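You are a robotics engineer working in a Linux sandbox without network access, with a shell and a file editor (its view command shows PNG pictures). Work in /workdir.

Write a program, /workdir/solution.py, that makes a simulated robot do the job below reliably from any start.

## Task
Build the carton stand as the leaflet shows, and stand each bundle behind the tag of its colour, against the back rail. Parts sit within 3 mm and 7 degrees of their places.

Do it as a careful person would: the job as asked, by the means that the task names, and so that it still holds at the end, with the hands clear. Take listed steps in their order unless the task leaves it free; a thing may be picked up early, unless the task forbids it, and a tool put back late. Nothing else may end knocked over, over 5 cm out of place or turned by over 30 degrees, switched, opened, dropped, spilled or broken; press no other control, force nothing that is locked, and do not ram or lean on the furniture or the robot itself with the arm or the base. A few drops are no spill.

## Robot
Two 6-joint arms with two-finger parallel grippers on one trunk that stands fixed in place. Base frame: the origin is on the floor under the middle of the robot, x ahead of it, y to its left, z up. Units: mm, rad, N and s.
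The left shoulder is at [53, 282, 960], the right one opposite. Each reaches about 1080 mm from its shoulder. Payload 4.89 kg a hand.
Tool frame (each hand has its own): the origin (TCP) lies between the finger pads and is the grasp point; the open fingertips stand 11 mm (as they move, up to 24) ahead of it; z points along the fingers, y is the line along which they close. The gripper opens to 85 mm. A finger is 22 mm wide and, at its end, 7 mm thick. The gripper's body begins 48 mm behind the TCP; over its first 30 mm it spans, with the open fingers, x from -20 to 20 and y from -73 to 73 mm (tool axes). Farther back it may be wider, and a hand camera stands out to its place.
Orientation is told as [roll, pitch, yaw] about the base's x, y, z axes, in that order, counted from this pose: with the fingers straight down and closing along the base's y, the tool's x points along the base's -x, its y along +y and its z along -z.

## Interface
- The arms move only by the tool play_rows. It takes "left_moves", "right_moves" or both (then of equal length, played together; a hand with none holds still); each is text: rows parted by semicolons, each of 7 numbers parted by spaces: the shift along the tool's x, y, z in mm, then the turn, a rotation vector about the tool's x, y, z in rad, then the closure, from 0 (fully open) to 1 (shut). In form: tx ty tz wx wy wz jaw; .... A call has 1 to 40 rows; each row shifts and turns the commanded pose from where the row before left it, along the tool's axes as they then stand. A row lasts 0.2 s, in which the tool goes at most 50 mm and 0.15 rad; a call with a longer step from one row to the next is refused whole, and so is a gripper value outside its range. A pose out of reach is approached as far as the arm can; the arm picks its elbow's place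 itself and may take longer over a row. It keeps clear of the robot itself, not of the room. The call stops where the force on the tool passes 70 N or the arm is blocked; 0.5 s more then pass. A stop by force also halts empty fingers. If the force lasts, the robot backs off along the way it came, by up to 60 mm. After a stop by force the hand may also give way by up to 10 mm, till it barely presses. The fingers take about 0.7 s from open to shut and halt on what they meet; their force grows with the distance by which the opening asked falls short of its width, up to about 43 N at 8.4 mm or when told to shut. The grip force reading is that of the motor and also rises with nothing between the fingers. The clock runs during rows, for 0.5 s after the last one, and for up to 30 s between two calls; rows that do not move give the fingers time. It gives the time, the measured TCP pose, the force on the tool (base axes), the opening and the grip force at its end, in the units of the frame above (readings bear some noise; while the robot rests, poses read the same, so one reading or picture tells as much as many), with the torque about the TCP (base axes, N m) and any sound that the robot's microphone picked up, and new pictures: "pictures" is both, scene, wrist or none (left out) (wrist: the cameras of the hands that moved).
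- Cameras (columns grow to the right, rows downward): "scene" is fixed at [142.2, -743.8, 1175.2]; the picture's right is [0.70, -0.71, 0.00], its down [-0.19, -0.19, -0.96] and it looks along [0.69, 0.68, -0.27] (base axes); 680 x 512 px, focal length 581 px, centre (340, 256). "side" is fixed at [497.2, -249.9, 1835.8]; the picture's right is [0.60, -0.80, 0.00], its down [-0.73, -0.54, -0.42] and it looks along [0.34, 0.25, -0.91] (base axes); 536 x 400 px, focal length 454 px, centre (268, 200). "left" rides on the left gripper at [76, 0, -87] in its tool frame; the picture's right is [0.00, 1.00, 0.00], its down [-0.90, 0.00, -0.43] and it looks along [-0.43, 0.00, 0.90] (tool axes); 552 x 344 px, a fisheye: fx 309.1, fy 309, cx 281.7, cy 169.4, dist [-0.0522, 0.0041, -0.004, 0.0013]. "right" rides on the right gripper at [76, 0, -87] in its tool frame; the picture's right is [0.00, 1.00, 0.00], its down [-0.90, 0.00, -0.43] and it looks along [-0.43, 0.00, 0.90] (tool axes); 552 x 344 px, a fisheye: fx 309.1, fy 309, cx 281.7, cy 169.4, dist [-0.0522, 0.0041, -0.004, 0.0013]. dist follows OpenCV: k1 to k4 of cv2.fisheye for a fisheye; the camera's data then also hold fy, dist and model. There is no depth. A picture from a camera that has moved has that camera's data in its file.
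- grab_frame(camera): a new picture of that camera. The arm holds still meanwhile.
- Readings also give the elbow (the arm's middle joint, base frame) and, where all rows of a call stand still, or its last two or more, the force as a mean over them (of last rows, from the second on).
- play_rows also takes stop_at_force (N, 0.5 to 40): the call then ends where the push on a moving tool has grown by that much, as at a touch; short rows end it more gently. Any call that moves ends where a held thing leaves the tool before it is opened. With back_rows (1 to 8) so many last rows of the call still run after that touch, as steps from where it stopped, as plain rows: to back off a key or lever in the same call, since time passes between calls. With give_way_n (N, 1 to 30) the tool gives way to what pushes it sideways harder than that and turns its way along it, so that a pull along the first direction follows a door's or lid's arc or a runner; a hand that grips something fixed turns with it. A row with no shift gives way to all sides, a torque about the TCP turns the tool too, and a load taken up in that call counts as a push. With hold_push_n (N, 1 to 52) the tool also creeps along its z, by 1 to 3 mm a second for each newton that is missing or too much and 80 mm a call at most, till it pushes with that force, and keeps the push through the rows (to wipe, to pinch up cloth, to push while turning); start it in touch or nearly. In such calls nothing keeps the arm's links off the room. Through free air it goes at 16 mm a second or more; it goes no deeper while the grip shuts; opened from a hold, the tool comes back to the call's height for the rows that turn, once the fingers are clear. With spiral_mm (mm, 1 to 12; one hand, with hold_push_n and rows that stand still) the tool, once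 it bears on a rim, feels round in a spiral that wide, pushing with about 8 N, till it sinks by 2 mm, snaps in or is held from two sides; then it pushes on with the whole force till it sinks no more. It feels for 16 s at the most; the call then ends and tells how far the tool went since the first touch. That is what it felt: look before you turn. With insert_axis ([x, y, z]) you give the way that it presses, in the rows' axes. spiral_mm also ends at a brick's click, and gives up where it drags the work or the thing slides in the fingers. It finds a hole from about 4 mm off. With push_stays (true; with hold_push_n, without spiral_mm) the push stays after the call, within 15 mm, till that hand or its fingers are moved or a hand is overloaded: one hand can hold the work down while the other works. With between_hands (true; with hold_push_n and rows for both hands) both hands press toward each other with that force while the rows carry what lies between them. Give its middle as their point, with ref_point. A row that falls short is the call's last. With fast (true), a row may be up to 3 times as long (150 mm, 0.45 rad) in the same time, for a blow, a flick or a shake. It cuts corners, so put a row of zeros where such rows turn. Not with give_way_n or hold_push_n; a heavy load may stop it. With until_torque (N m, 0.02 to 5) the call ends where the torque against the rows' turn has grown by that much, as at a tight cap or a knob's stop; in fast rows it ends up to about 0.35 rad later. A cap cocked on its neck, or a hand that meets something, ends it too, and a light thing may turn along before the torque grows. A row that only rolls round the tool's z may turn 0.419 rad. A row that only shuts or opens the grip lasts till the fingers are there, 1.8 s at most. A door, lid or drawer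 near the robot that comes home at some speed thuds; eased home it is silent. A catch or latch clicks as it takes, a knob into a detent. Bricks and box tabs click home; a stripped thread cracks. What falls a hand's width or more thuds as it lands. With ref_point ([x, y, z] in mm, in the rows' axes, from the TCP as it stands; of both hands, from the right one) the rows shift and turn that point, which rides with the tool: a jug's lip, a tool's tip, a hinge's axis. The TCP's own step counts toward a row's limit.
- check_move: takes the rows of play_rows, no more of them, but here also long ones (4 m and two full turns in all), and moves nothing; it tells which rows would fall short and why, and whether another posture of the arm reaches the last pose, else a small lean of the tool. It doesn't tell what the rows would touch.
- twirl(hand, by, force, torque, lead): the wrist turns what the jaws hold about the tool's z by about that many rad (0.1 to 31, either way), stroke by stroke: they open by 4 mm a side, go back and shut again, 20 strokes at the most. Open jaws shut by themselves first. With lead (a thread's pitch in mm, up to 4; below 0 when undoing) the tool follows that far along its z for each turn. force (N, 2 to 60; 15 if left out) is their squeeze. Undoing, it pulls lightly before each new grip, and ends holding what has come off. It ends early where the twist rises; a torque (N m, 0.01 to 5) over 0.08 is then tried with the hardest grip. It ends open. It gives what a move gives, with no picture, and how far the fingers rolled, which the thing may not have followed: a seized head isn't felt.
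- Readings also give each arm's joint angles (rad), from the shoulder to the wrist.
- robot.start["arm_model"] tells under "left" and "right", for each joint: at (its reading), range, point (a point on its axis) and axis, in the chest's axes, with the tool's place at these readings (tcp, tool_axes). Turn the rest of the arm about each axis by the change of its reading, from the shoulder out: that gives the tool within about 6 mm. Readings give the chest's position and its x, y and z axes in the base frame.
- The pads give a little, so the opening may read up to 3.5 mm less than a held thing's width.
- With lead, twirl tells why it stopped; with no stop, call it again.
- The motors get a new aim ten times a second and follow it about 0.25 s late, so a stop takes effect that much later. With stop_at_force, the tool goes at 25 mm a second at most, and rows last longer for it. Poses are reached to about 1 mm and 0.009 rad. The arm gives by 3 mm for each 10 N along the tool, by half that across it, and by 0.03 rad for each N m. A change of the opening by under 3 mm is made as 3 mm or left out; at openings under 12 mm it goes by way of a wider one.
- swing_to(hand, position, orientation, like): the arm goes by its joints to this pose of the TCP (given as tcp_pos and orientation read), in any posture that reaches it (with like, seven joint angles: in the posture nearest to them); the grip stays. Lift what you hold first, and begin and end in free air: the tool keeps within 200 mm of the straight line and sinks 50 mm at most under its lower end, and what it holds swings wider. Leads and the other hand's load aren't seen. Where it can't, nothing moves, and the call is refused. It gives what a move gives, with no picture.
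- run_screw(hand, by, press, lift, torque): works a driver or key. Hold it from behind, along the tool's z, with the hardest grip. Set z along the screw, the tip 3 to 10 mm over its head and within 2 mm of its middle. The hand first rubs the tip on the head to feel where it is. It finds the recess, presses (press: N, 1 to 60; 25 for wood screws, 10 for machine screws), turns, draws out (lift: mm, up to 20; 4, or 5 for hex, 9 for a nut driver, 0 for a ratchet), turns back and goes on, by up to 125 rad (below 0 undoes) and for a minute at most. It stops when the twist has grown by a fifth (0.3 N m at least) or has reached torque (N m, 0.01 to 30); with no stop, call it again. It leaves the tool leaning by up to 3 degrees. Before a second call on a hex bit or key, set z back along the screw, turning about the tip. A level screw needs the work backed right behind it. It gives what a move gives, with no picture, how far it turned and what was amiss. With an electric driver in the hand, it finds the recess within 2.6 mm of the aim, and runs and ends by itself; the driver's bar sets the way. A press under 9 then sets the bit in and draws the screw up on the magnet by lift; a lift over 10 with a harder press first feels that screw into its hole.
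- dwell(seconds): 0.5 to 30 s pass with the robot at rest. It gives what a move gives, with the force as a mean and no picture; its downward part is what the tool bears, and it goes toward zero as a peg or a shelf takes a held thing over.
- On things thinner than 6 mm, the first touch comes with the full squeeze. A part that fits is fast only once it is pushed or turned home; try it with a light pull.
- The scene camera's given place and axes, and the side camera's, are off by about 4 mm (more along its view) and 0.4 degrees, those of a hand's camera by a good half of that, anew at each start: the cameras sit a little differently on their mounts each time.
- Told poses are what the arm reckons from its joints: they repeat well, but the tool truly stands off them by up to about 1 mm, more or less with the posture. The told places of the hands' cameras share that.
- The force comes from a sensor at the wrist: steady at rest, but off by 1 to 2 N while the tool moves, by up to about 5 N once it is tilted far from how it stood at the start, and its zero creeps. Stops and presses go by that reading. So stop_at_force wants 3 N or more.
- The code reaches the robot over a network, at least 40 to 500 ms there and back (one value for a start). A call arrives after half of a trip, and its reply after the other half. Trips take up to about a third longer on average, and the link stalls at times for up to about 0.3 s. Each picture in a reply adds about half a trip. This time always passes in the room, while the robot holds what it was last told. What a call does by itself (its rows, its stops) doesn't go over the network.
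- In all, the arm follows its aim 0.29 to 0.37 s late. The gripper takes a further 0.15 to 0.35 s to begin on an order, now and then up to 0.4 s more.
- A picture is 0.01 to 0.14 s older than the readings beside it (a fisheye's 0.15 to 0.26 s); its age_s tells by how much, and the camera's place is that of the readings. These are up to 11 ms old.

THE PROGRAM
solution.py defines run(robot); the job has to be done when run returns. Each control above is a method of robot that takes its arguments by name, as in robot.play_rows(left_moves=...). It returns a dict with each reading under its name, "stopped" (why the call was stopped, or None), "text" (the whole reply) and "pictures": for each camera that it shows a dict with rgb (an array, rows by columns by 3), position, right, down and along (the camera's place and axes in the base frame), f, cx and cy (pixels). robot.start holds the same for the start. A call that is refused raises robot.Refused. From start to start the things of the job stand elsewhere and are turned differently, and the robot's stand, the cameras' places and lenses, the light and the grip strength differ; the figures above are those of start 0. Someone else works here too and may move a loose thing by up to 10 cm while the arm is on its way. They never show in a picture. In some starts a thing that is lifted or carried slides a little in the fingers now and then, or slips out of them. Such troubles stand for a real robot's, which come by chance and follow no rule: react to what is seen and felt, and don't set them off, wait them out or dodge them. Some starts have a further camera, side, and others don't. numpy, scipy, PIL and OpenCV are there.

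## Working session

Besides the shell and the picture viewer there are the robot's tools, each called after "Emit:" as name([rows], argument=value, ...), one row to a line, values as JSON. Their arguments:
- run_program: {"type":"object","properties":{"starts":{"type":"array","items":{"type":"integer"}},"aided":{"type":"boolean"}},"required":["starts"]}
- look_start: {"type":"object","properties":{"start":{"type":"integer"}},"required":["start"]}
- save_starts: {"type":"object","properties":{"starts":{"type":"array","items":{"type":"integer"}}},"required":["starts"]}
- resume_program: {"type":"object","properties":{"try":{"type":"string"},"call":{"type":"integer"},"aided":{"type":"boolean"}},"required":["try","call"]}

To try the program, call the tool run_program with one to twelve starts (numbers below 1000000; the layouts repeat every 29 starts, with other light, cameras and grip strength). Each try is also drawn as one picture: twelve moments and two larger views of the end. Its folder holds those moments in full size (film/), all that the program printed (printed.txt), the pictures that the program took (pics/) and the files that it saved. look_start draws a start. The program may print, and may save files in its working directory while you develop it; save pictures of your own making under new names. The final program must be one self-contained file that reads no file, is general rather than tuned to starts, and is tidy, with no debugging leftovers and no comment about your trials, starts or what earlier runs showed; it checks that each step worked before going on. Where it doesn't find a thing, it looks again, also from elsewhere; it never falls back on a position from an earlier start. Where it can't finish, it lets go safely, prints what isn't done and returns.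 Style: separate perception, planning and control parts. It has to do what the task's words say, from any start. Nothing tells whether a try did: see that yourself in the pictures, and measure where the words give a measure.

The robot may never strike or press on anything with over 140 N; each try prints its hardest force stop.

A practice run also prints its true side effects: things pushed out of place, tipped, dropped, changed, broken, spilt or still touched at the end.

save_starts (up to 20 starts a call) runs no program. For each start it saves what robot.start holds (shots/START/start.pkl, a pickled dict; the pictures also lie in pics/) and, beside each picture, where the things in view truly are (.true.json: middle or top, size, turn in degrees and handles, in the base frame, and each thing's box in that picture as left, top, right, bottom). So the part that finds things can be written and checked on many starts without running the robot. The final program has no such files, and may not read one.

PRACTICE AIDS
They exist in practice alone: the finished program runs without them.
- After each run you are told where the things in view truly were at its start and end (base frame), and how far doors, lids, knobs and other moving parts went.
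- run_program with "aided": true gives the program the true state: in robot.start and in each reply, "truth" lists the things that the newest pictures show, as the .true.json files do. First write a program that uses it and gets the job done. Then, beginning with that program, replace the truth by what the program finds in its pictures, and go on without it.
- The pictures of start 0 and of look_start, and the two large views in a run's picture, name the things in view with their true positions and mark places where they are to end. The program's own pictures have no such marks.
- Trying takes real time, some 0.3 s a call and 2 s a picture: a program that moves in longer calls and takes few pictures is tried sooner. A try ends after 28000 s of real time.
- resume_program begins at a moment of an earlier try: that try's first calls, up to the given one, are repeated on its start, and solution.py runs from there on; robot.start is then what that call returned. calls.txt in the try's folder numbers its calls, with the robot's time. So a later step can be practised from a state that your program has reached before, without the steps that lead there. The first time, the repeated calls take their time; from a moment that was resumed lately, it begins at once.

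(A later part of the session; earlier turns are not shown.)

```bash
cd /workdir; cat src/a_geometry.py src/b_kit.py src/c_robot.py
```

```text
"""Builds the carton stand as its leaflet shows and stands the four bundles in it.

The parts of the program, in order:
  geometry    poses, boxes, the kit as the leaflet gives it, the arm and the hand
  perception  finds the parts in the hand cameras' pictures and fits their shapes to the edges
  planning    chooses grasps, viewpoints and paths that are in reach and keep clear
  control     plays the planned motions on the robot
  job         takes the leaflet's steps in order and checks each one
Units are mm, rad and N. A pose is a 4 x 4 matrix in the robot's base frame.
"""
import itertools
from collections import namedtuple
from contextlib import suppress
from functools import cached_property, lru_cache

import cv2
import numpy as np
from scipy.ndimage import distance_transform_edt
from scipy.spatial.transform import Rotation

# ======================================================================================
# Geometry
# ======================================================================================

X, Y, Z = np.eye(3)
DEG = np.pi / 180
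HANDS = ("left", "right")


def unit(v):
    return v / (np.linalg.norm(v, axis=-1, keepdims=True) + 1e-12)


def dot(a, b):
    return (a * b).sum(-1)


def turn(rotvec):
    return cv2.Rodrigues(np.asarray(rotvec, float))[0]


def rotvec_of(rotation):
    return Rotation.from_matrix(rotation).as_rotvec()


def pose(position=(0, 0, 0), rotation=np.eye(3)):
    matrix = np.eye(4)
    matrix[:3, :3], matrix[:3, 3] = rotation, position
    return matrix


def inverse(a):
    return pose(-a[:3, :3].T @ a[:3, 3], a[:3, :3].T)


def apply(a, points):
    return np.asarray(points, float) @ a[:3, :3].T + a[:3, 3]


def shifted(a, shift):
    return pose(a[:3, 3] + shift, a[:3, :3])


def nudged(a, twist):
    """The pose shifted by twist[:3] and turned about its own origin by twist[3:]."""
    return pose(a[:3, 3] + twist[:3], turn(twist[3:]) @ a[:3, :3])


def twist_between(a, b):
    return np.r_[b[:3, 3] - a[:3, 3], rotvec_of(b[:3, :3] @ a[:3, :3].T)]


def gap_between(a, b):
    """The distance and the angle between two poses."""
    twist = twist_between(a, b)
    return np.linalg.norm(twist[:3]), np.linalg.norm(twist[3:])


def close(a, b, distance, angle):
    return bool(np.all(np.less(gap_between(a, b), (distance, angle))))


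def between(a, b, share):
    return nudged(a, share * twist_between(a, b))


def frame(y_axis, z_axis):
    """The rotation with this z axis whose y axis lies nearest to the given one."""
    x_axis = unit(np.cross(y_axis, z_axis))
    return np.column_stack([x_axis, np.cross(unit(z_axis), x_axis), unit(z_axis)])


class Boxes:
    """A set of oriented boxes."""

    def __init__(self, centres=(), halves=(), axes=None):
        self.centres = np.array(centres, float).reshape(-1, 3)
        self.halves = np.array(halves, float).reshape(-1, 3)
        self.axes = np.tile(np.eye(3), (len(self.centres), 1, 1)) if axes is None else axes

    @staticmethod
    def spanning(*spans):
        """Boxes along the axes, each given as (x0, x1, y0, y1, z0, z1)."""
        spans = np.array(spans, float).reshape(-1, 3, 2)
        return Boxes(spans.mean(2), abs(spans[..., 1] - spans[..., 0]) / 2)

    @staticmethod
    def bar(a, b, across, width, thickness):
        """One box from a to b, of this width along the direction across."""
        a, b = np.array(a, float), np.array(b, float)
        halves = [thickness / 2, width / 2, np.linalg.norm(b - a) / 2]
        return Boxes((a + b) / 2, halves, frame(across, b - a)[None])

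    @staticmethod
    def joined(sets):
        sets = [Boxes(), *sets]
        return Boxes(*(np.concatenate([getattr(s, name) for s in sets]) for name in ("centres", "halves", "axes")))

    def at(self, where):
        return Boxes(apply(where, self.centres), self.halves, where[:3, :3] @ self.axes)

    def grown(self, by):
        return Boxes(self.centres, self.halves + by, self.axes)

    def only(self, keep):
        return Boxes(self.centres[keep], self.halves[keep], self.axes[keep])

    def corners(self):
        signs = np.array(list(itertools.product((-1, 1), repeat=3)))
        return self.centres[:, None] + (signs * self.halves[:, None]) @ self.axes.transpose(0, 2, 1)

    def extents(self):
        return np.einsum("bij,bj->bi", abs(self.axes), self.halves)

    def hides(self, eye, points):
        """Which points have a box between them and the eye."""
        low, high = np.vstack([points, eye]).min(0), np.vstack([points, eye]).max(0)
        extents = self.extents()
        near = self.only(((self.centres + extents > low) & (self.centres - extents < high)).all(1))
        start = (eye - near.centres)[:, None] @ near.axes
        way = (points - eye) @ near.axes + 1e-9
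        first, second = (-near.halves[:, None] - start) / way, (near.halves[:, None] - start) / way
        enter, leave = np.minimum(first, second).max(2), np.maximum(first, second).min(2)
        return ((enter < leave) & (enter < 1) & (leave > 0)).any(0)

    def distance_to(self, other, enough=25.0):
        """The least gap between these boxes and the other's along a separating axis; below 0 they overlap."""
        apart = abs(self.centres[:, None] - other.centres) - self.extents()[:, None] - other.extents()
        i, j = np.nonzero(apart.max(2, initial=-np.inf) < enough)
        if not len(i):
            return enough
        a, b = self.axes[i].transpose(0, 2, 1), other.axes[j].transpose(0, 2, 1)
        crossed = np.cross(a[:, :, None], b[:, None]).reshape(-1, 9, 3)
        axes = unit(np.concatenate([a, b, crossed], 1) + 1e-6 * Z).transpose(0, 2, 1)
        gaps = (abs((other.centres[j] - self.centres[i])[:, None] @ axes)
                - self.halves[i, None] @ abs(a @ axes) - other.halves[j, None] @ abs(b @ axes))
        return min(enough, gaps.max(2).min())


# ---- The kit -------------------------------------------------------------------------
# Each part's origin is the middle of its foot, the base's the middle of its top. As built,
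# x points from the tags to the back rail, y to the left and z up.

BASE_HALF, BASE_THICKNESS = 125.0, 22.0
HOLE_ROWS, HOLE_COLUMNS, HOLE_RADIUS, HOLE_DEPTH = (-20.0, 70.0), (104.0, 52.0, 0.0, -52.0, -104.0), 3.4, 20.0
SLOT_ROW, SLOT_HALF, SLOT_DEPTH = -106.0, (3.5, 17.5), 20.0
PIN_ROW, PIN_OFFSET, PIN_RADIUS, PIN_HEIGHT = 112.0, 80.0, 4.0, 18.0
HOOP_HALF_SPAN, HOOP_BAR, HOOP_BEND, WIRE_RADIUS = 45.0, 83.0, 14.0, 2.8
RAIL_SIZE, RAIL_HOLE_RADIUS = (18.0, 240.0, 28.0), 4.5
TAG_SIZE, TAG_ROUNDING, LETTER_HEIGHT = (6.0, 34.0, 50.0), 3.0, 35.0
BUNDLE_THICKNESS, BAND_AT, BAND_WIDTH = 34.0, 0.28, 22.0
BAYS = {"green": 78.0, "blue": 26.0, "orange": -26.0, "red": -78.0}
BUNDLE_SIZES = {"green": (125.0, 100.0), "blue": (145.0, 110.0), "orange": (165.0, 122.0), "red": (185.0, 136.0)}
ENTRY_DEPTH = {"hoop": HOLE_DEPTH, "rail": PIN_HEIGHT, "tag": SLOT_DEPTH, "bundle": 0.0}
HOLDER_FLOOR = 4.0  # over the board: where hoops and tags stand in their holders
HOLDER_PIECES = {"hoop": (-65, 65, -25, 25, -HOLDER_FLOOR, 20), "tag": (-24, 24, -32, 32, -HOLDER_FLOOR, 14)}
TOLERANCE = (2.1, 5.5 * DEG)
TALLEST = 160.0  # nothing of the kit stands higher over the board

FLAT, WIRE, TIP = range(3)


class Shape:
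    """What a part looks like: boxes for its body, and points on the edges that a camera can see."""

    def __init__(self, kind, tint, boxes):
        self.kind, self.tint, self.boxes = kind, tint, boxes
        self.faces, self.wires, self._samples = [], [], []

    def _edge(self, point, along, outward, normal=(0, 0, 0), beside=(0, 0, 0), form=FLAT, tint=None, depth=np.inf):
        """An edge point of a face with this normal, which reaches depth back from it and may go on into a face beside."""
        self._samples.append((point, along, outward, normal, beside, form, tint or self.tint, depth))

    def rectangle(self, centre, half_a, half_b, folds=(False, False), opening=False, tint=None, spacing=4.0):
        """A face of the part's tint, or an opening in one; its normal is half_a x half_b.

        folds tells, for the sides at +-half_a and +-half_b, whether the tint goes on round the corner.
        """
        centre, normal = np.array(centre, float), unit(np.cross(half_a, half_b))
        corners = centre + np.array([half_a + half_b, half_a - half_b, -half_a - half_b, half_b - half_a])
        if not opening:
            self.faces.append((corners, normal))
        for out, along, fold in ((half_a, half_b, folds[0]), (half_b, half_a, folds[1])):
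            count = max(2, round(2 * np.linalg.norm(along) / spacing))
            for side, step in itertools.product((1, -1), (np.arange(count) + 0.5) * 2 / count - 1):
                outward = side * unit(out)
                self._edge(centre + side * out + step * along, unit(along), -outward if opening else outward,
                           normal, outward * fold, tint=tint, depth=2 * np.linalg.norm(out))

    def hole(self, centre, radius, normal=Z, tint=None):
        angles = np.arange(10) * 2 * np.pi / 10
        spokes = np.outer(np.cos(angles), X) + np.outer(np.sin(angles), Y)
        for spoke in spokes:
            self._edge(centre + radius * spoke, np.cross(normal, spoke), -spoke, normal, tint=tint, depth=2 * radius)

    def block(self, centre, half, open_along_x=False, spacing=4.0):
        """A box in the part's tint; without its two ends along x it is a band."""
        for axis, side in itertools.product(range(int(open_along_x), 3), (1, -1)):
            a, b = (axis + 1) % 3, (axis + 2) % 3
            folds = tuple(not (open_along_x and k == 0) for k in (a, b))
            self.rectangle(centre + side * half[axis] * np.eye(3)[axis], side * half[a] * np.eye(3)[a],
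                           half[b] * np.eye(3)[b], folds, spacing=spacing)

    def wire(self, path, spacing=4.0):
        """A round wire along the path, with round ends."""
        for a, b in zip(path, path[1:]):
            self.wires.append(np.array([a, b]))
            count = max(1, round(np.linalg.norm(b - a) / spacing))
            for side, step in itertools.product((1, -1), (np.arange(count) + 0.5) / count):
                self._edge(a + step * (b - a), side * unit(b - a), (0, 0, 0), form=WIRE)
        for end, inner in ((path[0], path[1]), (path[-1], path[-2])):
            for _ in range(3):
                self._edge(end, (0, 0, 0), unit(end - inner), form=TIP)

    def round_off(self, is_corner):
        self._samples = [sample for sample in self._samples if not is_corner(sample[0])]

    def finished(self):
        columns = [np.array(column) for column in zip(*self._samples)]
        self.points, self.along, self.outward, self.normals, self.beside, self.forms, self.tints, self.depths = columns
        corners = self.boxes.corners().reshape(-1, 3)
        self.middle = (corners.min(0) + corners.max(0)) / 2
        return self


def standing_box(size):
    return Boxes(Z * size[2] / 2, np.array(size) / 2)


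def base_shape():
    pins = [(PIN_ROW - PIN_RADIUS, PIN_ROW + PIN_RADIUS, y - PIN_RADIUS, y + PIN_RADIUS, 0, PIN_HEIGHT)
            for y in (PIN_OFFSET, -PIN_OFFSET)]
    plate = (-BASE_HALF, BASE_HALF, -BASE_HALF, BASE_HALF, -BASE_THICKNESS, 0)
    shape = Shape("base", "yellow", Boxes.spanning(plate, *pins))
    shape.rectangle((0, 0, 0), BASE_HALF * X, BASE_HALF * Y, spacing=12.0)
    for x, y in itertools.product(HOLE_ROWS, HOLE_COLUMNS):
        shape.hole(np.array([x, y, 0]), HOLE_RADIUS, tint="bright")
    for y in BAYS.values():
        shape.rectangle((SLOT_ROW, y, 0), SLOT_HALF[0] * X, SLOT_HALF[1] * Y, opening=True, tint="bright", spacing=5.0)
    return shape.finished()


def hoop_shape():
    bar, r = HOOP_BAR, WIRE_RADIUS
    half = [np.array([HOOP_HALF_SPAN, 0, 3.0])]
    for angle in np.linspace(0, np.pi / 2, 5):
        half.append(np.array([HOOP_HALF_SPAN - HOOP_BEND * (1 - np.cos(angle)), 0, bar - HOOP_BEND * (1 - np.sin(angle))]))
    path = half + [point * [-1, 1, 1] for point in half[::-1]]
    outline = [path[0] - r * Z, path[1], path[5], path[6], path[10], path[11] - r * Z]
    shape = Shape("hoop", "dark", Boxes.joined(Boxes.bar(a, b, Y, 2 * r, 2 * r) for a, b in zip(outline, outline[1:])))
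    shape.wire(path)
    return shape.finished()


def rail_shape():
    shape = Shape("rail", "grey", standing_box(RAIL_SIZE))
    shape.block(Z * RAIL_SIZE[2] / 2, np.array(RAIL_SIZE) / 2, spacing=6.0)
    for y, (z, normal) in itertools.product((PIN_OFFSET, -PIN_OFFSET), ((RAIL_SIZE[2], Z), (0, -Z))):
        shape.hole(np.array([0, y, z]), RAIL_HOLE_RADIUS, normal, tint="bright")
    return shape.finished()


def tag_shape(colour):
    shape, half = Shape("tag", colour, standing_box(TAG_SIZE)), np.array(TAG_SIZE) / 2
    shape.block(Z * half[2], half, spacing=2.0)
    shape.round_off(lambda point: (abs(point - Z * half[2]) > half - TAG_ROUNDING)[1:].all())
    return shape.finished()


def bundle_shape(colour):
    length, height = BUNDLE_SIZES[colour]
    shape = Shape("bundle", colour, standing_box((length, BUNDLE_THICKNESS, height)))
    for side in (1, -1):
        shape.block(np.array([side * BAND_AT * length, 0, height / 2]),
                    np.array([BAND_WIDTH, BUNDLE_THICKNESS, height]) / 2, open_along_x=True)
    return shape.finished()


class Part:
    """One thing of the kit and where it was last seen."""

    def __init__(self, name, shape, places=()):
        self.name, self.shape, self.kind = name, shape, shape.kind
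        self.places = places  # where the leaflet lets it go, in the base's frame
        self.pose = None
        self.seat = None  # its pose in the base's frame, while it sits in one of its places
        self.goal = None  # the place that it is being taken to
        self.picked_at = None  # its pose when it was last taken up
        self.lost_at = None  # the spot at which it went missing
        self.holder = Boxes()  # the piece of the holder that it stands or stood in

    def boxes(self):
        return self.shape.boxes.at(self.pose)

    def middle(self):
        return apply(self.pose, self.shape.middle)

    def lose(self):
        self.lost_at, self.pose, self.seat = self.middle(), None, None

    def in_place(self):
        """Whether it sits in a place as its holes, slot or bay would have it; what is sunk in may lean by its play."""
        anchor = pose(ENTRY_DEPTH[self.kind] / 2 * Z)
        return self.seat is not None and any(close(self.seat @ anchor, place @ anchor, *TOLERANCE) for place in self.places)


def either_way(position):
    return [pose(position), pose(position, turn(np.pi * Z))]


def kit_parts():
    """The base, and the parts of each further step of the leaflet."""
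    hole_pairs = [place for y in HOLE_COLUMNS for place in either_way((np.mean(HOLE_ROWS), y, -HOLE_DEPTH))]
    hoops = [Part(f"hoop {n + 1}", hoop_shape(), hole_pairs) for n in range(len(HOLE_COLUMNS))]
    rail = Part("back rail", rail_shape(), either_way((PIN_ROW, 0, 0)))
    tags = [Part(f"{colour} tag", tag_shape(colour), either_way((SLOT_ROW, y, -SLOT_DEPTH))) for colour, y in BAYS.items()]
    bundles = [Part(f"{colour} bundle", bundle_shape(colour),
                    either_way((PIN_ROW - (RAIL_SIZE[0] + BUNDLE_SIZES[colour][0]) / 2, y, 0)))
               for colour, y in BAYS.items()]
    return Part("base", base_shape()), hoops, rail, tags, bundles


# ---- The arm and the hand ------------------------------------------------------------

SHOULDERS = {"left": np.array([60.0, 420.0, 960.0]), "right": np.array([60.0, -420.0, 960.0])}
UPPER_ARM, FOREARM, WRIST_LINK, WRIST_TO_TCP = 425.0, 392.0, 100.0, 242.0
WRIST_INSET, FOREARM_INSET = 134.0, 7.0
FINGERS_DOWN = np.diag([-1.0, 1.0, -1.0])
FULL_GAP = 85.0
CAMERA_ON_TOOL = pose((76, 0, -87), np.column_stack([Y, unit(np.array([-0.902, 0, -0.431])),
                                                     unit(np.array([-0.431, 0, 0.902]))]))

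Posture = namedtuple("Posture", "stretch bend roll joints")


def posture(hand, tool):
    """How the arm stands, elbow up, for a pose of its tool.

    stretch is the distance that the upper arm and the forearm span, bend the sine of the middle
    wrist joint, roll the last joint's angle, joints the points from the elbow to the gripper.
    """
    inward = -1.0 if hand == "left" else 1.0
    pointing = tool[:3, 2]
    centre = tool[:3, 3] - WRIST_TO_TCP * pointing - SHOULDERS[hand]
    heading = np.arctan2(centre[1], centre[0]) - inward * np.arcsin(min(1.0, WRIST_INSET / np.hypot(*centre[:2])))
    ahead = np.array([np.cos(heading), np.sin(heading), 0])
    aside = np.array([-ahead[1], ahead[0], 0])
    link = np.array([-pointing[2] * aside[1], pointing[2] * aside[0], pointing[0] * aside[1] - pointing[1] * aside[0]])
    bend = np.linalg.norm(link)
    link = link / (bend + 1e-9)
    wrist = centre - WRIST_LINK * link
    stretch = np.hypot(wrist @ ahead, wrist[2])
    cosine = (stretch ** 2 + UPPER_ARM ** 2 - FOREARM ** 2) / (2 * stretch * UPPER_ARM)
    rise = np.arctan2(wrist[2], wrist @ ahead) + np.arccos(np.clip(cosine, -1, 1))
    elbow = UPPER_ARM * (np.cos(rise) * ahead + np.sin(rise) * Z) + inward * FOREARM_INSET * aside
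    joints = [elbow, wrist - inward * (WRIST_INSET - FOREARM_INSET) * aside, wrist, centre, centre + 130 * pointing]
    roll = np.arctan2(link @ tool[:3, 1], -link @ tool[:3, 0])
    return Posture(stretch, bend, roll, np.array(joints) + SHOULDERS[hand])


def arm_boxes(hand, tool):
    joints = posture(hand, tool).joints
    bars = [Boxes.bar(a - 40 * unit(b - a), b + 40 * unit(b - a), unit(np.cross(b - a, Z + 0.01 * X)), 84, 84)
            for a, b in zip(joints[:3], joints[1:4])]
    return Boxes.joined(bars + [Boxes.spanning((-38, 38, -38, 38, -300, -160)).at(tool)])


def fingertip(gap):
    """How far the fingertips stand ahead of the TCP at this opening."""
    return 24.3 - 57.5 * (1 - np.sqrt(1 - ((gap / 2 - 5.5) / 57.5) ** 2))


@lru_cache(maxsize=None)
def gripper_boxes(gap):
    """The gripper in its tool frame, for an opening in whole mm; the last two boxes are the camera's."""
    tip, inner = fingertip(gap), gap / 2
    elbow_y, elbow_z = np.interp(gap, (0, 43, 85), (57, 62, 63)), np.interp(gap, (0, 43, 85), (-65, -77, -90))
    parts = []
    for s in (1, -1):
        parts += [Boxes.spanning((-11, 11, s * inner, s * (inner + 7.5), tip - 38, tip),
                                 (-10, 10, s * (inner + 7.5), s * (inner + 13.5), tip - 41, tip - 5.5),
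                                 (-15, 15, s * (inner + 1), s * (inner + 31), tip - 54, tip - 42)),
                  Boxes.bar((0, s * (inner + 26), tip - 47), (0, s * elbow_y, elbow_z), X, 27, 12),
                  Boxes.bar((0, s * (inner + 8), tip - 52), (0, s * 13, -77), X, 39, 13),
                  Boxes.bar((0, s * (elbow_y + 6), elbow_z), (0, s * 30, -84), X, 27, 16)]
    parts += [Boxes.spanning((-19, 19, -26, 26, -103, -49), (-19, 19, -42, 42, -103, -70),
                             (-36, 36, -36, 36, -160, -103), (-55, -31, -19, 19, -121, -84)),
              Boxes.bar((38, 0, -123), (70, 0, -109), Y, 16, 9),
              Boxes([0, 0, -12], [20, 13, 13]).at(CAMERA_ON_TOOL)]
    return Boxes.joined(parts)


def body_boxes(hand, tool, gap, with_camera=True):
    gripper = gripper_boxes(round(gap))
    gripper = gripper if with_camera else gripper.only(slice(0, -2))
    return Boxes.joined([gripper.at(tool), arm_boxes(hand, tool)])


# in_hand is the part's pose in the tool frame. site lies in the part, between the pads, its y along the closing
# line. A grip that skims is for a thin part that lies flat: the fingertips go down to what it lies on.
Grip = namedtuple("Grip", "in_hand width site skims cost")


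class Arm:
    """Where an arm stands, what it holds and how its camera truly sits on it."""

    def __init__(self, hand):
        self.hand, self.tool, self.gap, self.force = hand, None, FULL_GAP, np.zeros(3)
        self.held, self.grip = None, None
        self.lens, self.camera_fix = None, np.eye(4)

    def boxes(self, with_camera=True):
        return body_boxes(self.hand, self.tool, self.gap, with_camera)

    def load(self):
        return self.held.shape.boxes.at(self.grip.in_hand) if self.held else Boxes()


# ---- The scene -----------------------------------------------------------------------

SHUNNED = 5.0  # the cost of going again where something went wrong


class Scene:
    """All that is known of the bench: the parts, the arms and the room that is left alone."""

    def __init__(self):
        self.arms = {hand: Arm(hand) for hand in HANDS}
        self.base, self.hoops, self.rail, self.tags, self.bundles = kit_parts()
        self.parts = [self.base, *self.hoops, self.rail, *self.tags, *self.bundles]
        self.level = None  # the height of the board on which the kit stands
        self.spread = np.outer((1, -1), (np.inf, np.inf))  # the least and the greatest x and y of the kit as laid out
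        self.taken_stock = False  # whether all parts have been found once
        self.fence = Boxes()
        self.shunned = []  # (hand, pose of its tool) wherever something went wrong

    def other(self, arm):
        return next(other for other in self.arms.values() if other is not arm)

    def holder_of(self, part):
        return next((arm for arm in self.arms.values() if arm.held is part), None)

    def located(self):
        return [part for part in self.parts if part.pose is not None]

    def seated(self):
        return [part for part in self.parts if part.seat is not None]

    def missing(self):
        return [part for part in self.parts if part.pose is None]

    def solids(self, without=()):
        return Boxes.joined([part.boxes() for part in self.located() if part not in without]
                            + [part.holder for part in self.parts])

    def set_base(self, where):
        self.base.pose = where
        for part in self.seated():
            part.pose = where @ part.seat

    def shun(self, hand, tool):
        self.shunned.append((hand, tool))

    def aversion(self, hand, tool):
        """A cost for a pose of the tool, by how often something went wrong close to it."""
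        return SHUNNED * sum(own == hand and close(tool, bad, 12, 8 * DEG) for own, bad in self.shunned)

    def on_bench(self, points, margin):
        """Which points lie over the stretch of the bench that the kit takes up, or before it."""
        (_, right), (back, left) = self.spread + np.outer((-1, 1), margin)
        return (points[..., 0] < back) & (points[..., 1] > right) & (points[..., 1] < left)

    def fence_in(self, unsure=False):
        """Leaves the room over the kit free; if unsure where the parts are, only the room over the tallest.

        Behind the kit the fence leans back, as the leaflet does.
        """
        unmoved = [boxes for part in self.located() for boxes in (part.holder, part.boxes())[:1 + (part.picked_at is None)]]
        corners = Boxes.joined(unmoved).corners().reshape(-1, 3)[:, :2]
        self.spread = np.array([np.minimum(corners.min(0), self.spread[0]), np.maximum(corners.max(0), self.spread[1])])
        (_, right), (back, left), level = *self.spread, self.level
        ground = Boxes.spanning((0, 2000, -2000, 2000, 0, level + (TALLEST if unsure else 0)),
                                (0, 2000, left + 90, 2000, 0, level + TALLEST),
                                (0, 2000, -2000, right - 90, 0, level + TALLEST))
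        leaflet = Boxes.spanning((0, 300, -2000, 2000, 0, 320)).at(pose((back + 25, 0, level), turn(25 * DEG * Y)))
        self.fence = Boxes.joined([ground, leaflet])
```

```bash
cd /workdir; sed -n 1,330p src/d_perception.py
```

```text
# ======================================================================================
# Perception
# ======================================================================================

# For each tint: the mix of red, green and blue that is high on it, and the least step that counts as an edge.
TINTS = {"yellow": ((0.6, 0.4, -1.0), 7.0), "bright": ((0.5, 0.5, 0.0), 12.0), "dark": ((-1.3, 0.0, 0.3), 12.0),
         "grey": ((-1.0, 0.0, 1.1), 7.0), "red": ((1.0, -1.25, 0.0), 8.0), "orange": ((1.0, -1.2, 0.0), 6.0),
         "green": ((-1.0, 1.0, 0.0), 9.0), "blue": ((-1.0, 0.0, 1.0), 10.0)}
HUES = {"yellow": (43, 10), "red": (2, 11), "orange": (25, 7), "green": (130, 35), "blue": (220, 25)}

# How far a fit may move a pose, as standard deviations of its twist.
STILL = np.array([0.8, 0.8, 0.5, 0.003, 0.003, 0.012])
RESTING = np.array([5, 5, 1.0, 0.006, 0.006, 0.1])
AT_ANY_HEIGHT = np.array([30, 30, 30, 0.005, 0.005, 0.2])
FREE = np.array([4, 4, 4, 0.08, 0.08, 0.08])
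SEATED = np.array([1.0, 1.0, 0.6, 0.012, 0.012, 0.012])
RIDING = SEATED / 2
PINCHED = np.array([1.2, 0.6, 1.2, 0.008, 0.015, 0.005])
SLIDING = np.array([5, 0.6, 5, 0.02, 0.12, 0.01])
ROLLING = np.array([0, 0, 0, 0.04, 0, 0])  # what a hoop has more in its holes
ARM_ERROR = np.array([0.6, 0.6, 0.6, 0.001, 0.001, 0.001])
MOUNT_ERROR = np.array([3, 3, 4, 0.006, 0.006, 0.006])
GLOOM = 45.0  # where the picture is darker, a missing edge tells nothing
BLOOM = 0.5  # pixels by which a whole outline may look too wide or too narrow
# How far edges are looked for, round by round, in mm.
NEAR, MIDDLING, FAR = (2, 1.5, 1), (5, 3, 2, 1.5, 1), (10, 6, 4, 2.5, 1.5, 1)


class Lens:
    """A camera's projection, in its own axes: right, down, along."""

    def __init__(self, picture):
        self.focal = np.array([picture["f"], picture.get("fy", picture["f"])])
        self.centre = np.array([picture["cx"], picture["cy"]])
        self.terms = np.r_[np.asarray(picture["dist"], float)[::-1], 1.0]
        self.size = np.array(picture["rgb"].shape[1::-1])

    def project(self, points):
        radius = np.hypot(points[..., 0], points[..., 1]) + 1e-9
        angle = np.minimum(np.arctan2(radius, points[..., 2]), 1.4)
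        scale = angle * np.polyval(self.terms, angle ** 2) / radius
        return points[..., :2] * scale[..., None] * self.focal + self.centre

    def shows(self, pixels, border=4):
        return ((pixels > border) & (pixels < self.size - 1 - border)).all(-1)


class View:
    """One picture of a hand camera, with the camera's pose and the robot's own parts in its way."""

    def __init__(self, picture, arm, scene):
        self.hand, self.lens, self.scene = arm.hand, Lens(picture), scene
        axes = frame(np.array(picture["down"], float), np.array(picture["along"], float))
        self.pose = pose(picture["position"], axes) @ arm.camera_fix
        self.blind = Boxes.joined(other.boxes(with_camera=other is not arm) for other in scene.arms.values())
        rgb = cv2.GaussianBlur(np.asarray(picture["rgb"], np.float32), (0, 0), 0.6)
        self.rgb = rgb * (150 / max(np.percentile(rgb[..., 1], 90), 30))
        self._channels, self._likeness = {}, {}

    def project(self, points):
        return self.lens.project(apply(inverse(self.pose), points))

    def before_bench(self, points):
        """Which points are seen against the bench round the kit, not against the leaflet or whatever lies about."""
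        if not self.scene.taken_stock:
            return np.ones(len(points), bool)
        eye = self.pose[:3, 3]
        share = (eye[2] - self.scene.level) / np.maximum(eye[2] - points[:, 2], 1e-3)
        return self.scene.on_bench(eye + share[:, None] * (points - eye), (20, 60))

    def channel(self, tint):
        if tint not in self._channels:
            self._channels[tint] = self.rgb @ np.float32(TINTS[tint][0])
        return self._channels[tint]

    def likeness(self, tint):
        """From 0 to about 1: how much each pixel looks like the tint."""
        if tint not in self._likeness:
            hue, _, value = cv2.split(cv2.cvtColor(cv2.GaussianBlur(self.rgb, (0, 0), 0.8), cv2.COLOR_RGB2HSV))
            if tint in HUES:
                middle, width = HUES[tint]
                saturation = np.ptp(self.rgb, axis=2) / (value + 15)
                like = np.exp(-0.5 * (((hue - middle + 180) % 360 - 180) / width) ** 2) * (saturation - 0.15) / 0.4
                if tint in ("red", "orange"):
                    like *= np.clip((self.channel(tint) / (value + 15) - 0.02) / 0.15, 0, 1)
            elif tint == "grey":
                like = (2 * self.rgb[..., 2] - self.rgb[..., 0] - 60) / 100
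            else:
                like = (cv2.morphologyEx(self.channel(tint), cv2.MORPH_TOPHAT, np.ones((17, 17))) - 15) / 60
            self._likeness[tint] = np.clip(like, 0, 1).astype(np.float32)
        return self._likeness[tint]


def sample(image, pixels):
    pixels = np.asarray(pixels, np.float32)
    return cv2.remap(image, pixels[..., 0], pixels[..., 1], cv2.INTER_LINEAR, borderMode=cv2.BORDER_REPLICATE)


# ---- Fitting shapes to edges ---------------------------------------------------------

Outline = namedtuple("Outline", "index points pixels tangent across slope crease")


def outline(lens, camera, shape, where, blockers):
    """The shape's edge points that the camera sees.

    tangent and across are the edge's directions in the picture, slope is how far the point's
    picture moves across the edge, outward, as the point shifts. At a crease a top meets a side
    of the same tint, and only the light tells them apart.
    """
    eye, rotation, to_camera = camera[:3, 3], where[:3, :3], inverse(camera)
    points = apply(where, shape.points)
    along, outward, normals, beside = (axis @ rotation.T for axis in (shape.along, shape.outward, shape.normals, shape.beside))
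    sight = unit(points - eye)
    wire, tip, fold = shape.forms == WIRE, shape.forms == TIP, shape.beside.any(1)
    outward[wire] = unit(np.cross(along[wire], sight[wire]))
    along[tip] = unit(np.cross(outward[tip], sight[tip]))
    outward[tip] = np.cross(sight[tip], along[tip])
    points[wire | tip] += WIRE_RADIUS * outward[wire | tip]
    pixels = lens.project(apply(to_camera, points))
    facing, facing_beside = -dot(normals, sight), -dot(beside, sight)
    crease = (facing_beside > 0.15) & ((normals - beside)[:, 2] > 0.6)
    seen = (wire | tip | ((facing > 0) & (crease | (facing_beside <= 0)))) & (abs(dot(along, sight)) < 0.95)
    index = np.flatnonzero(seen & lens.shows(pixels))
    points, pixels, outward, crease = points[index], pixels[index], outward[index], crease[index]
    motion = (lens.project(apply(to_camera, points[:, None] + 0.1 * np.eye(3))) - pixels[:, None]) / 0.1
    tangent = unit(np.einsum("nji,nj->ni", motion, along[index]))
    across = tangent[:, ::-1] * [1, -1]
    across *= np.sign(np.einsum("ni,nji,nj->n", across, motion, outward))[:, None]
    slope = np.einsum("ni,nji->nj", across, motion)
    pitch = dot(slope, outward) + 1e-9
    inside = points - np.minimum(2.5 / pitch, 4)[:, None] * outward
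    hidden = (blockers.grown(1.2).hides(eye, np.vstack([points, inside])).reshape(2, -1).any(0)
              | shape.boxes.at(where).grown(1.0).hides(eye, points - 16 * sight[index]))
    keep = ~hidden & ((pitch * shape.depths[index] > 2.5) | (fold[index] & ~crease))
    return Outline(*(column[keep] for column in (index, points, pixels, tangent, across, slope, crease)))


Edges = namedtuple("Edges", "points slope miss found scale")


def find_edges(view, camera, shape, where, blockers, reach):
    """Looks across each visible edge of the shape, reach mm to both sides, for that edge in the picture.

    For each edge point: miss is how many pixels farther out the edge was found, found whether
    it was, and scale the pixels that 1 mm takes.
    """
    index, points, pixels, tangent, across, slope, crease = outline(view.lens, camera, shape, where, blockers)
    if not len(index):
        return Edges(points, slope, np.zeros(0), np.zeros(0, bool), np.zeros(0))
    scale = np.linalg.norm(slope, axis=1)
    span = np.clip(reach * scale, 2.0, 30.0)
    steps = np.arange(-np.ceil(span.max()) - 0.5, np.ceil(span.max()) + 0.6, 0.5)
    tints = np.where(crease, "bright", shape.tints[index])
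    least = np.array([TINTS[tint][1] for tint in tints])

    def drops(origins):
        """By how much the tint falls off outward, at each step from the origins."""
        line = origins[:, None] + np.arange(steps[0] - 1, steps[-1] + 1.1, 0.5)[:, None] * across[:, None]
        profile = np.zeros(line.shape[:2])
        for tint in set(tints):
            rows = tints == tint
            profile[rows] = np.mean([sample(view.channel(tint), line[rows] + k * tangent[rows, None]) for k in (-1, 0, 1)], 0)
        return profile[:, :-4] - profile[:, 4:]

    drop = drops(pixels)
    strength = np.maximum(drop, 0)
    if shape.wires:
        other_side = -drops(pixels - 2 * WIRE_RADIUS * scale[:, None] * across) * (shape.forms[index] == WIRE)[:, None]
        strength = np.sqrt(strength * (np.maximum(cv2.dilate(other_side, np.ones((1, 5))), 0) + least[:, None]))
    peaks = (drop[:, 1:-1] >= drop[:, :-2]) & (drop[:, 1:-1] > drop[:, 2:]) & (abs(steps[1:-1]) <= span[:, None])
    worth = peaks * strength[:, 1:-1] * np.exp(-0.5 * (steps[1:-1] / (0.8 * span[:, None])) ** 2)
    best, rows = worth.argmax(1) + 1, np.arange(len(index))
    before, top, after = (drop[rows, best + k] for k in (-1, 0, 1))
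    miss = steps[best] + np.clip(0.25 * (after - before) / np.maximum(2 * top - before - after, 1e-6), -0.25, 0.25)
    found = (worth.max(1) > 0) & (top > least)
    lit = sample(view.rgb, pixels[:, None] + np.array([-2.5, 2.5])[:, None] * across[:, None]).max((1, 2)) > GLOOM
    telling = lit & ~crease & view.before_bench(points)
    return Edges(*(column[found | telling] for column in (points, slope, miss, found, scale)))


def lever(edges, pivot):
    """How each edge point's picture moves with a twist along and about the pivot's axes."""
    return np.hstack([edges.slope @ pivot[:3, :3], np.cross(edges.points - pivot[:3, 3], edges.slope) @ pivot[:3, :3]])


def support_of(rows, hits):
    """How well the edges that were found bear out a pose, from 0 to 1.

    It is their share of all visible edges, but less where those that tell of some one way of
    moving are missing, as the ends are for a rail that has slid along its length.
    """
    rows = rows / (np.linalg.norm(rows[:, :3], axis=1, keepdims=True) + 1e-9) * np.repeat([1, 0.008], 3)
    found, visible = (some.T @ some + 2 * np.eye(6) for some in (rows[hits], rows))
    return min(hits.sum() / max(len(hits), 1), 0.3 + np.linalg.eigvals(np.linalg.solve(visible, found)).real.min())


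class Item:
    """A shape to be fitted: a first guess at its pose, and its leeway along and about the axes of a pivot."""

    def __init__(self, shape, guess, leeway, pivot=None, rides=False):
        self.shape, self.guess, self.leeway = shape, guess, leeway
        self.pivot = pose(apply(guess, shape.middle)) if pivot is None else pivot
        self.rides = rides  # whether it also moves with the first item of the fit

    def motion(self, twist):
        return self.pivot @ nudged(np.eye(4), twist) @ inverse(self.pivot)


Fit = namedtuple("Fit", "pose support count")


def fit(views, items, others, reaches, mounts=None):
    """Fits the items' poses to the edges in the views, all together; gives a Fit for each.

    others are the boxes that may hide them. Each view's own pose gives by the arm's error. With
    mounts, a dict, the cameras' true places on the hands are fitted too and entered there. count
    is the number of visible edge points; the first item's include those of all that ride on it.
    """
    hands = sorted({view.hand for view in views}) if mounts is not None else []
    leeway = np.concatenate([item.leeway for item in items] + [ARM_ERROR] * len(views) + [MOUNT_ERROR] * len(hands))
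    state = np.zeros((len(leeway) // 6, 6))
    for reach in (*reaches, None):
        motions = [item.motion(twist) for item, twist in zip(items, state)]
        motions = [motions[0] @ motion if item.rides else motion for item, motion in zip(items, motions)]
        poses = [motion @ item.guess for item, motion in zip(items, motions)]
        bodies = [item.shape.boxes.at(where) for item, where in zip(items, poses)]
        normal, pull = np.diag(leeway ** -2.0), -state.ravel() / leeway ** 2
        levers, hits = [[] for _ in items], [[] for _ in items]
        for (v, view), (i, item) in itertools.product(enumerate(views, len(items)), enumerate(items)):
            m = len(items) + len(views) + hands.index(view.hand) if hands else None
            camera = (view.pose @ nudged(np.eye(4), state[m]) if hands else view.pose) @ nudged(np.eye(4), state[v])
            blockers = Boxes.joined([others, view.blind, *bodies[:i], *bodies[i + 1:]])
            edges = find_edges(view, camera, item.shape, poses[i], blockers, reach or 1)
            rows = np.zeros((len(edges.miss), *state.shape))
            rows[:, [v, m] if hands else [v]] = -lever(edges, camera)[:, None]
            for k in (i, 0) if item.rides else (i,):
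                rows[:, k] = lever(edges, motions[k] @ items[k].pivot)
                levers[k].append(rows[:, k])
                hits[k].append(edges.found & (abs(edges.miss) < np.maximum(0.8 * edges.scale, 1.2)))
            rows = rows.reshape(len(rows), state.size)
            width = np.maximum(0.4 * (reach or 1) * edges.scale, 0.8)
            weight = edges.found / (1 + (edges.miss / width) ** 2) ** 2
            weighted = rows.T * weight
            weighted -= np.outer(weighted.sum(1), weight) / (weight.sum() + BLOOM ** -2)
            normal += weighted @ rows
            pull += weighted @ edges.miss
        if reach:
            state += np.linalg.solve(normal, pull).reshape(-1, 6)
    if hands:
        mounts.update({hand: nudged(np.eye(4), twist) for hand, twist in zip(hands, state[-len(hands):])})
    return [Fit(where, support_of(np.vstack(levers[i]), np.concatenate(hits[i])), sum(map(len, hits[i])))
            for i, where in enumerate(poses)]


def likeliest(views, trials, others):
    """Makes each trial, (items, reaches), till one fits well; a later one counts only if it is clearly better."""
    best, best_worth = None, -1
    for items, reaches in trials:
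        fits = fit(views, items, others, reaches)
        worth = (fits[0].support + fits[-1].support) / 2
        if worth > best_worth + 0.05:
            best, best_worth = fits, worth
        if best_worth > 0.92:
            break
    return best


def convincing(result):
    return result.count >= 30 and result.support >= 0.68


def beyond_doubt(result):
    return result.count > 100 and result.support > 0.85


def refuted(result, least_count=30):
    return result.count >= least_count and result.support < 0.5


def clearest(views, shape, where, blockers):
    """The few views that show the shape at this pose best."""
    def shown(view):
        return np.linalg.norm(outline(view.lens, view.pose, shape, where, Boxes.joined([blockers, view.blind])).slope)

    return sorted(views, key=shown)[-4:]


# ---- Searching -----------------------------------------------------------------------

def top_pattern(shape, heading, cell):
    """The upright shape from above as a template that sums to zero, and the height of what it shows."""
    rotation = turn(heading * Z)
    tops = [corners @ rotation.T for corners, normal in shape.faces if normal[2] > 0.9]
    wires = [ends @ rotation.T for ends in shape.wires]
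    height = max(piece[:, 2].max() for piece in tops + wires)
    rim = 50 if shape.kind == "base" else 10
    half = int((np.linalg.norm(shape.boxes.corners()[..., :2], axis=-1).max() + 1.5 * rim) / cell)
    inside, body = np.zeros((2, 2 * half + 1, 2 * half + 1), np.uint8)

    def pixels(points):
        return np.round((points[:, :2] / cell + half) * 16).astype(np.int32)

    for corners in tops:
        cv2.fillConvexPoly(inside, pixels(corners), 1, shift=4)
    for ends in wires:
        if ends[:, 2].min() > height - 2:
            cv2.polylines(inside, [pixels(ends)], False, 1, max(1, int(2 * WIRE_RADIUS / cell) - 1), shift=4)
    for corners in shape.boxes.corners():
        cv2.fillConvexPoly(body, cv2.convexHull(pixels(corners @ rotation.T)), 1, shift=4)
    ring = int(rim / cell) * 2 + 1
    outside = cv2.dilate(body, np.ones((ring, ring), np.uint8)) * (1 - inside)
    return (inside / inside.sum() - outside / outside.sum()).astype(np.float32), height


def search_upright(views, shape, level, area, count, others):
    """First guesses at the shape's pose, best first, where it stands upright on a top at this level.

    area is (x0, x1, y0, y1). The views are laid flat at the height of the shape's top and compared
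    with its pattern at every heading.
    """
    cell = {"base": 4.0, "rail": 3.0, "bundle": 3.0}.get(shape.kind, 2.0)
    origin_z = level - shape.boxes.corners()[..., 2].min()
    template, height = top_pattern(shape, 0, cell)
    pad = len(template) // 2
    xs, ys = (np.arange(low - pad * cell, high + pad * cell, cell) for low, high in (area[:2], area[2:]))
    plane = np.stack([*np.meshgrid(xs, ys), np.full((len(ys), len(xs)), origin_z + height)], -1)
    total, weights = np.zeros((2, *plane.shape[:2]), np.float32)
    for view in views:
        pixels = view.project(plane)
```

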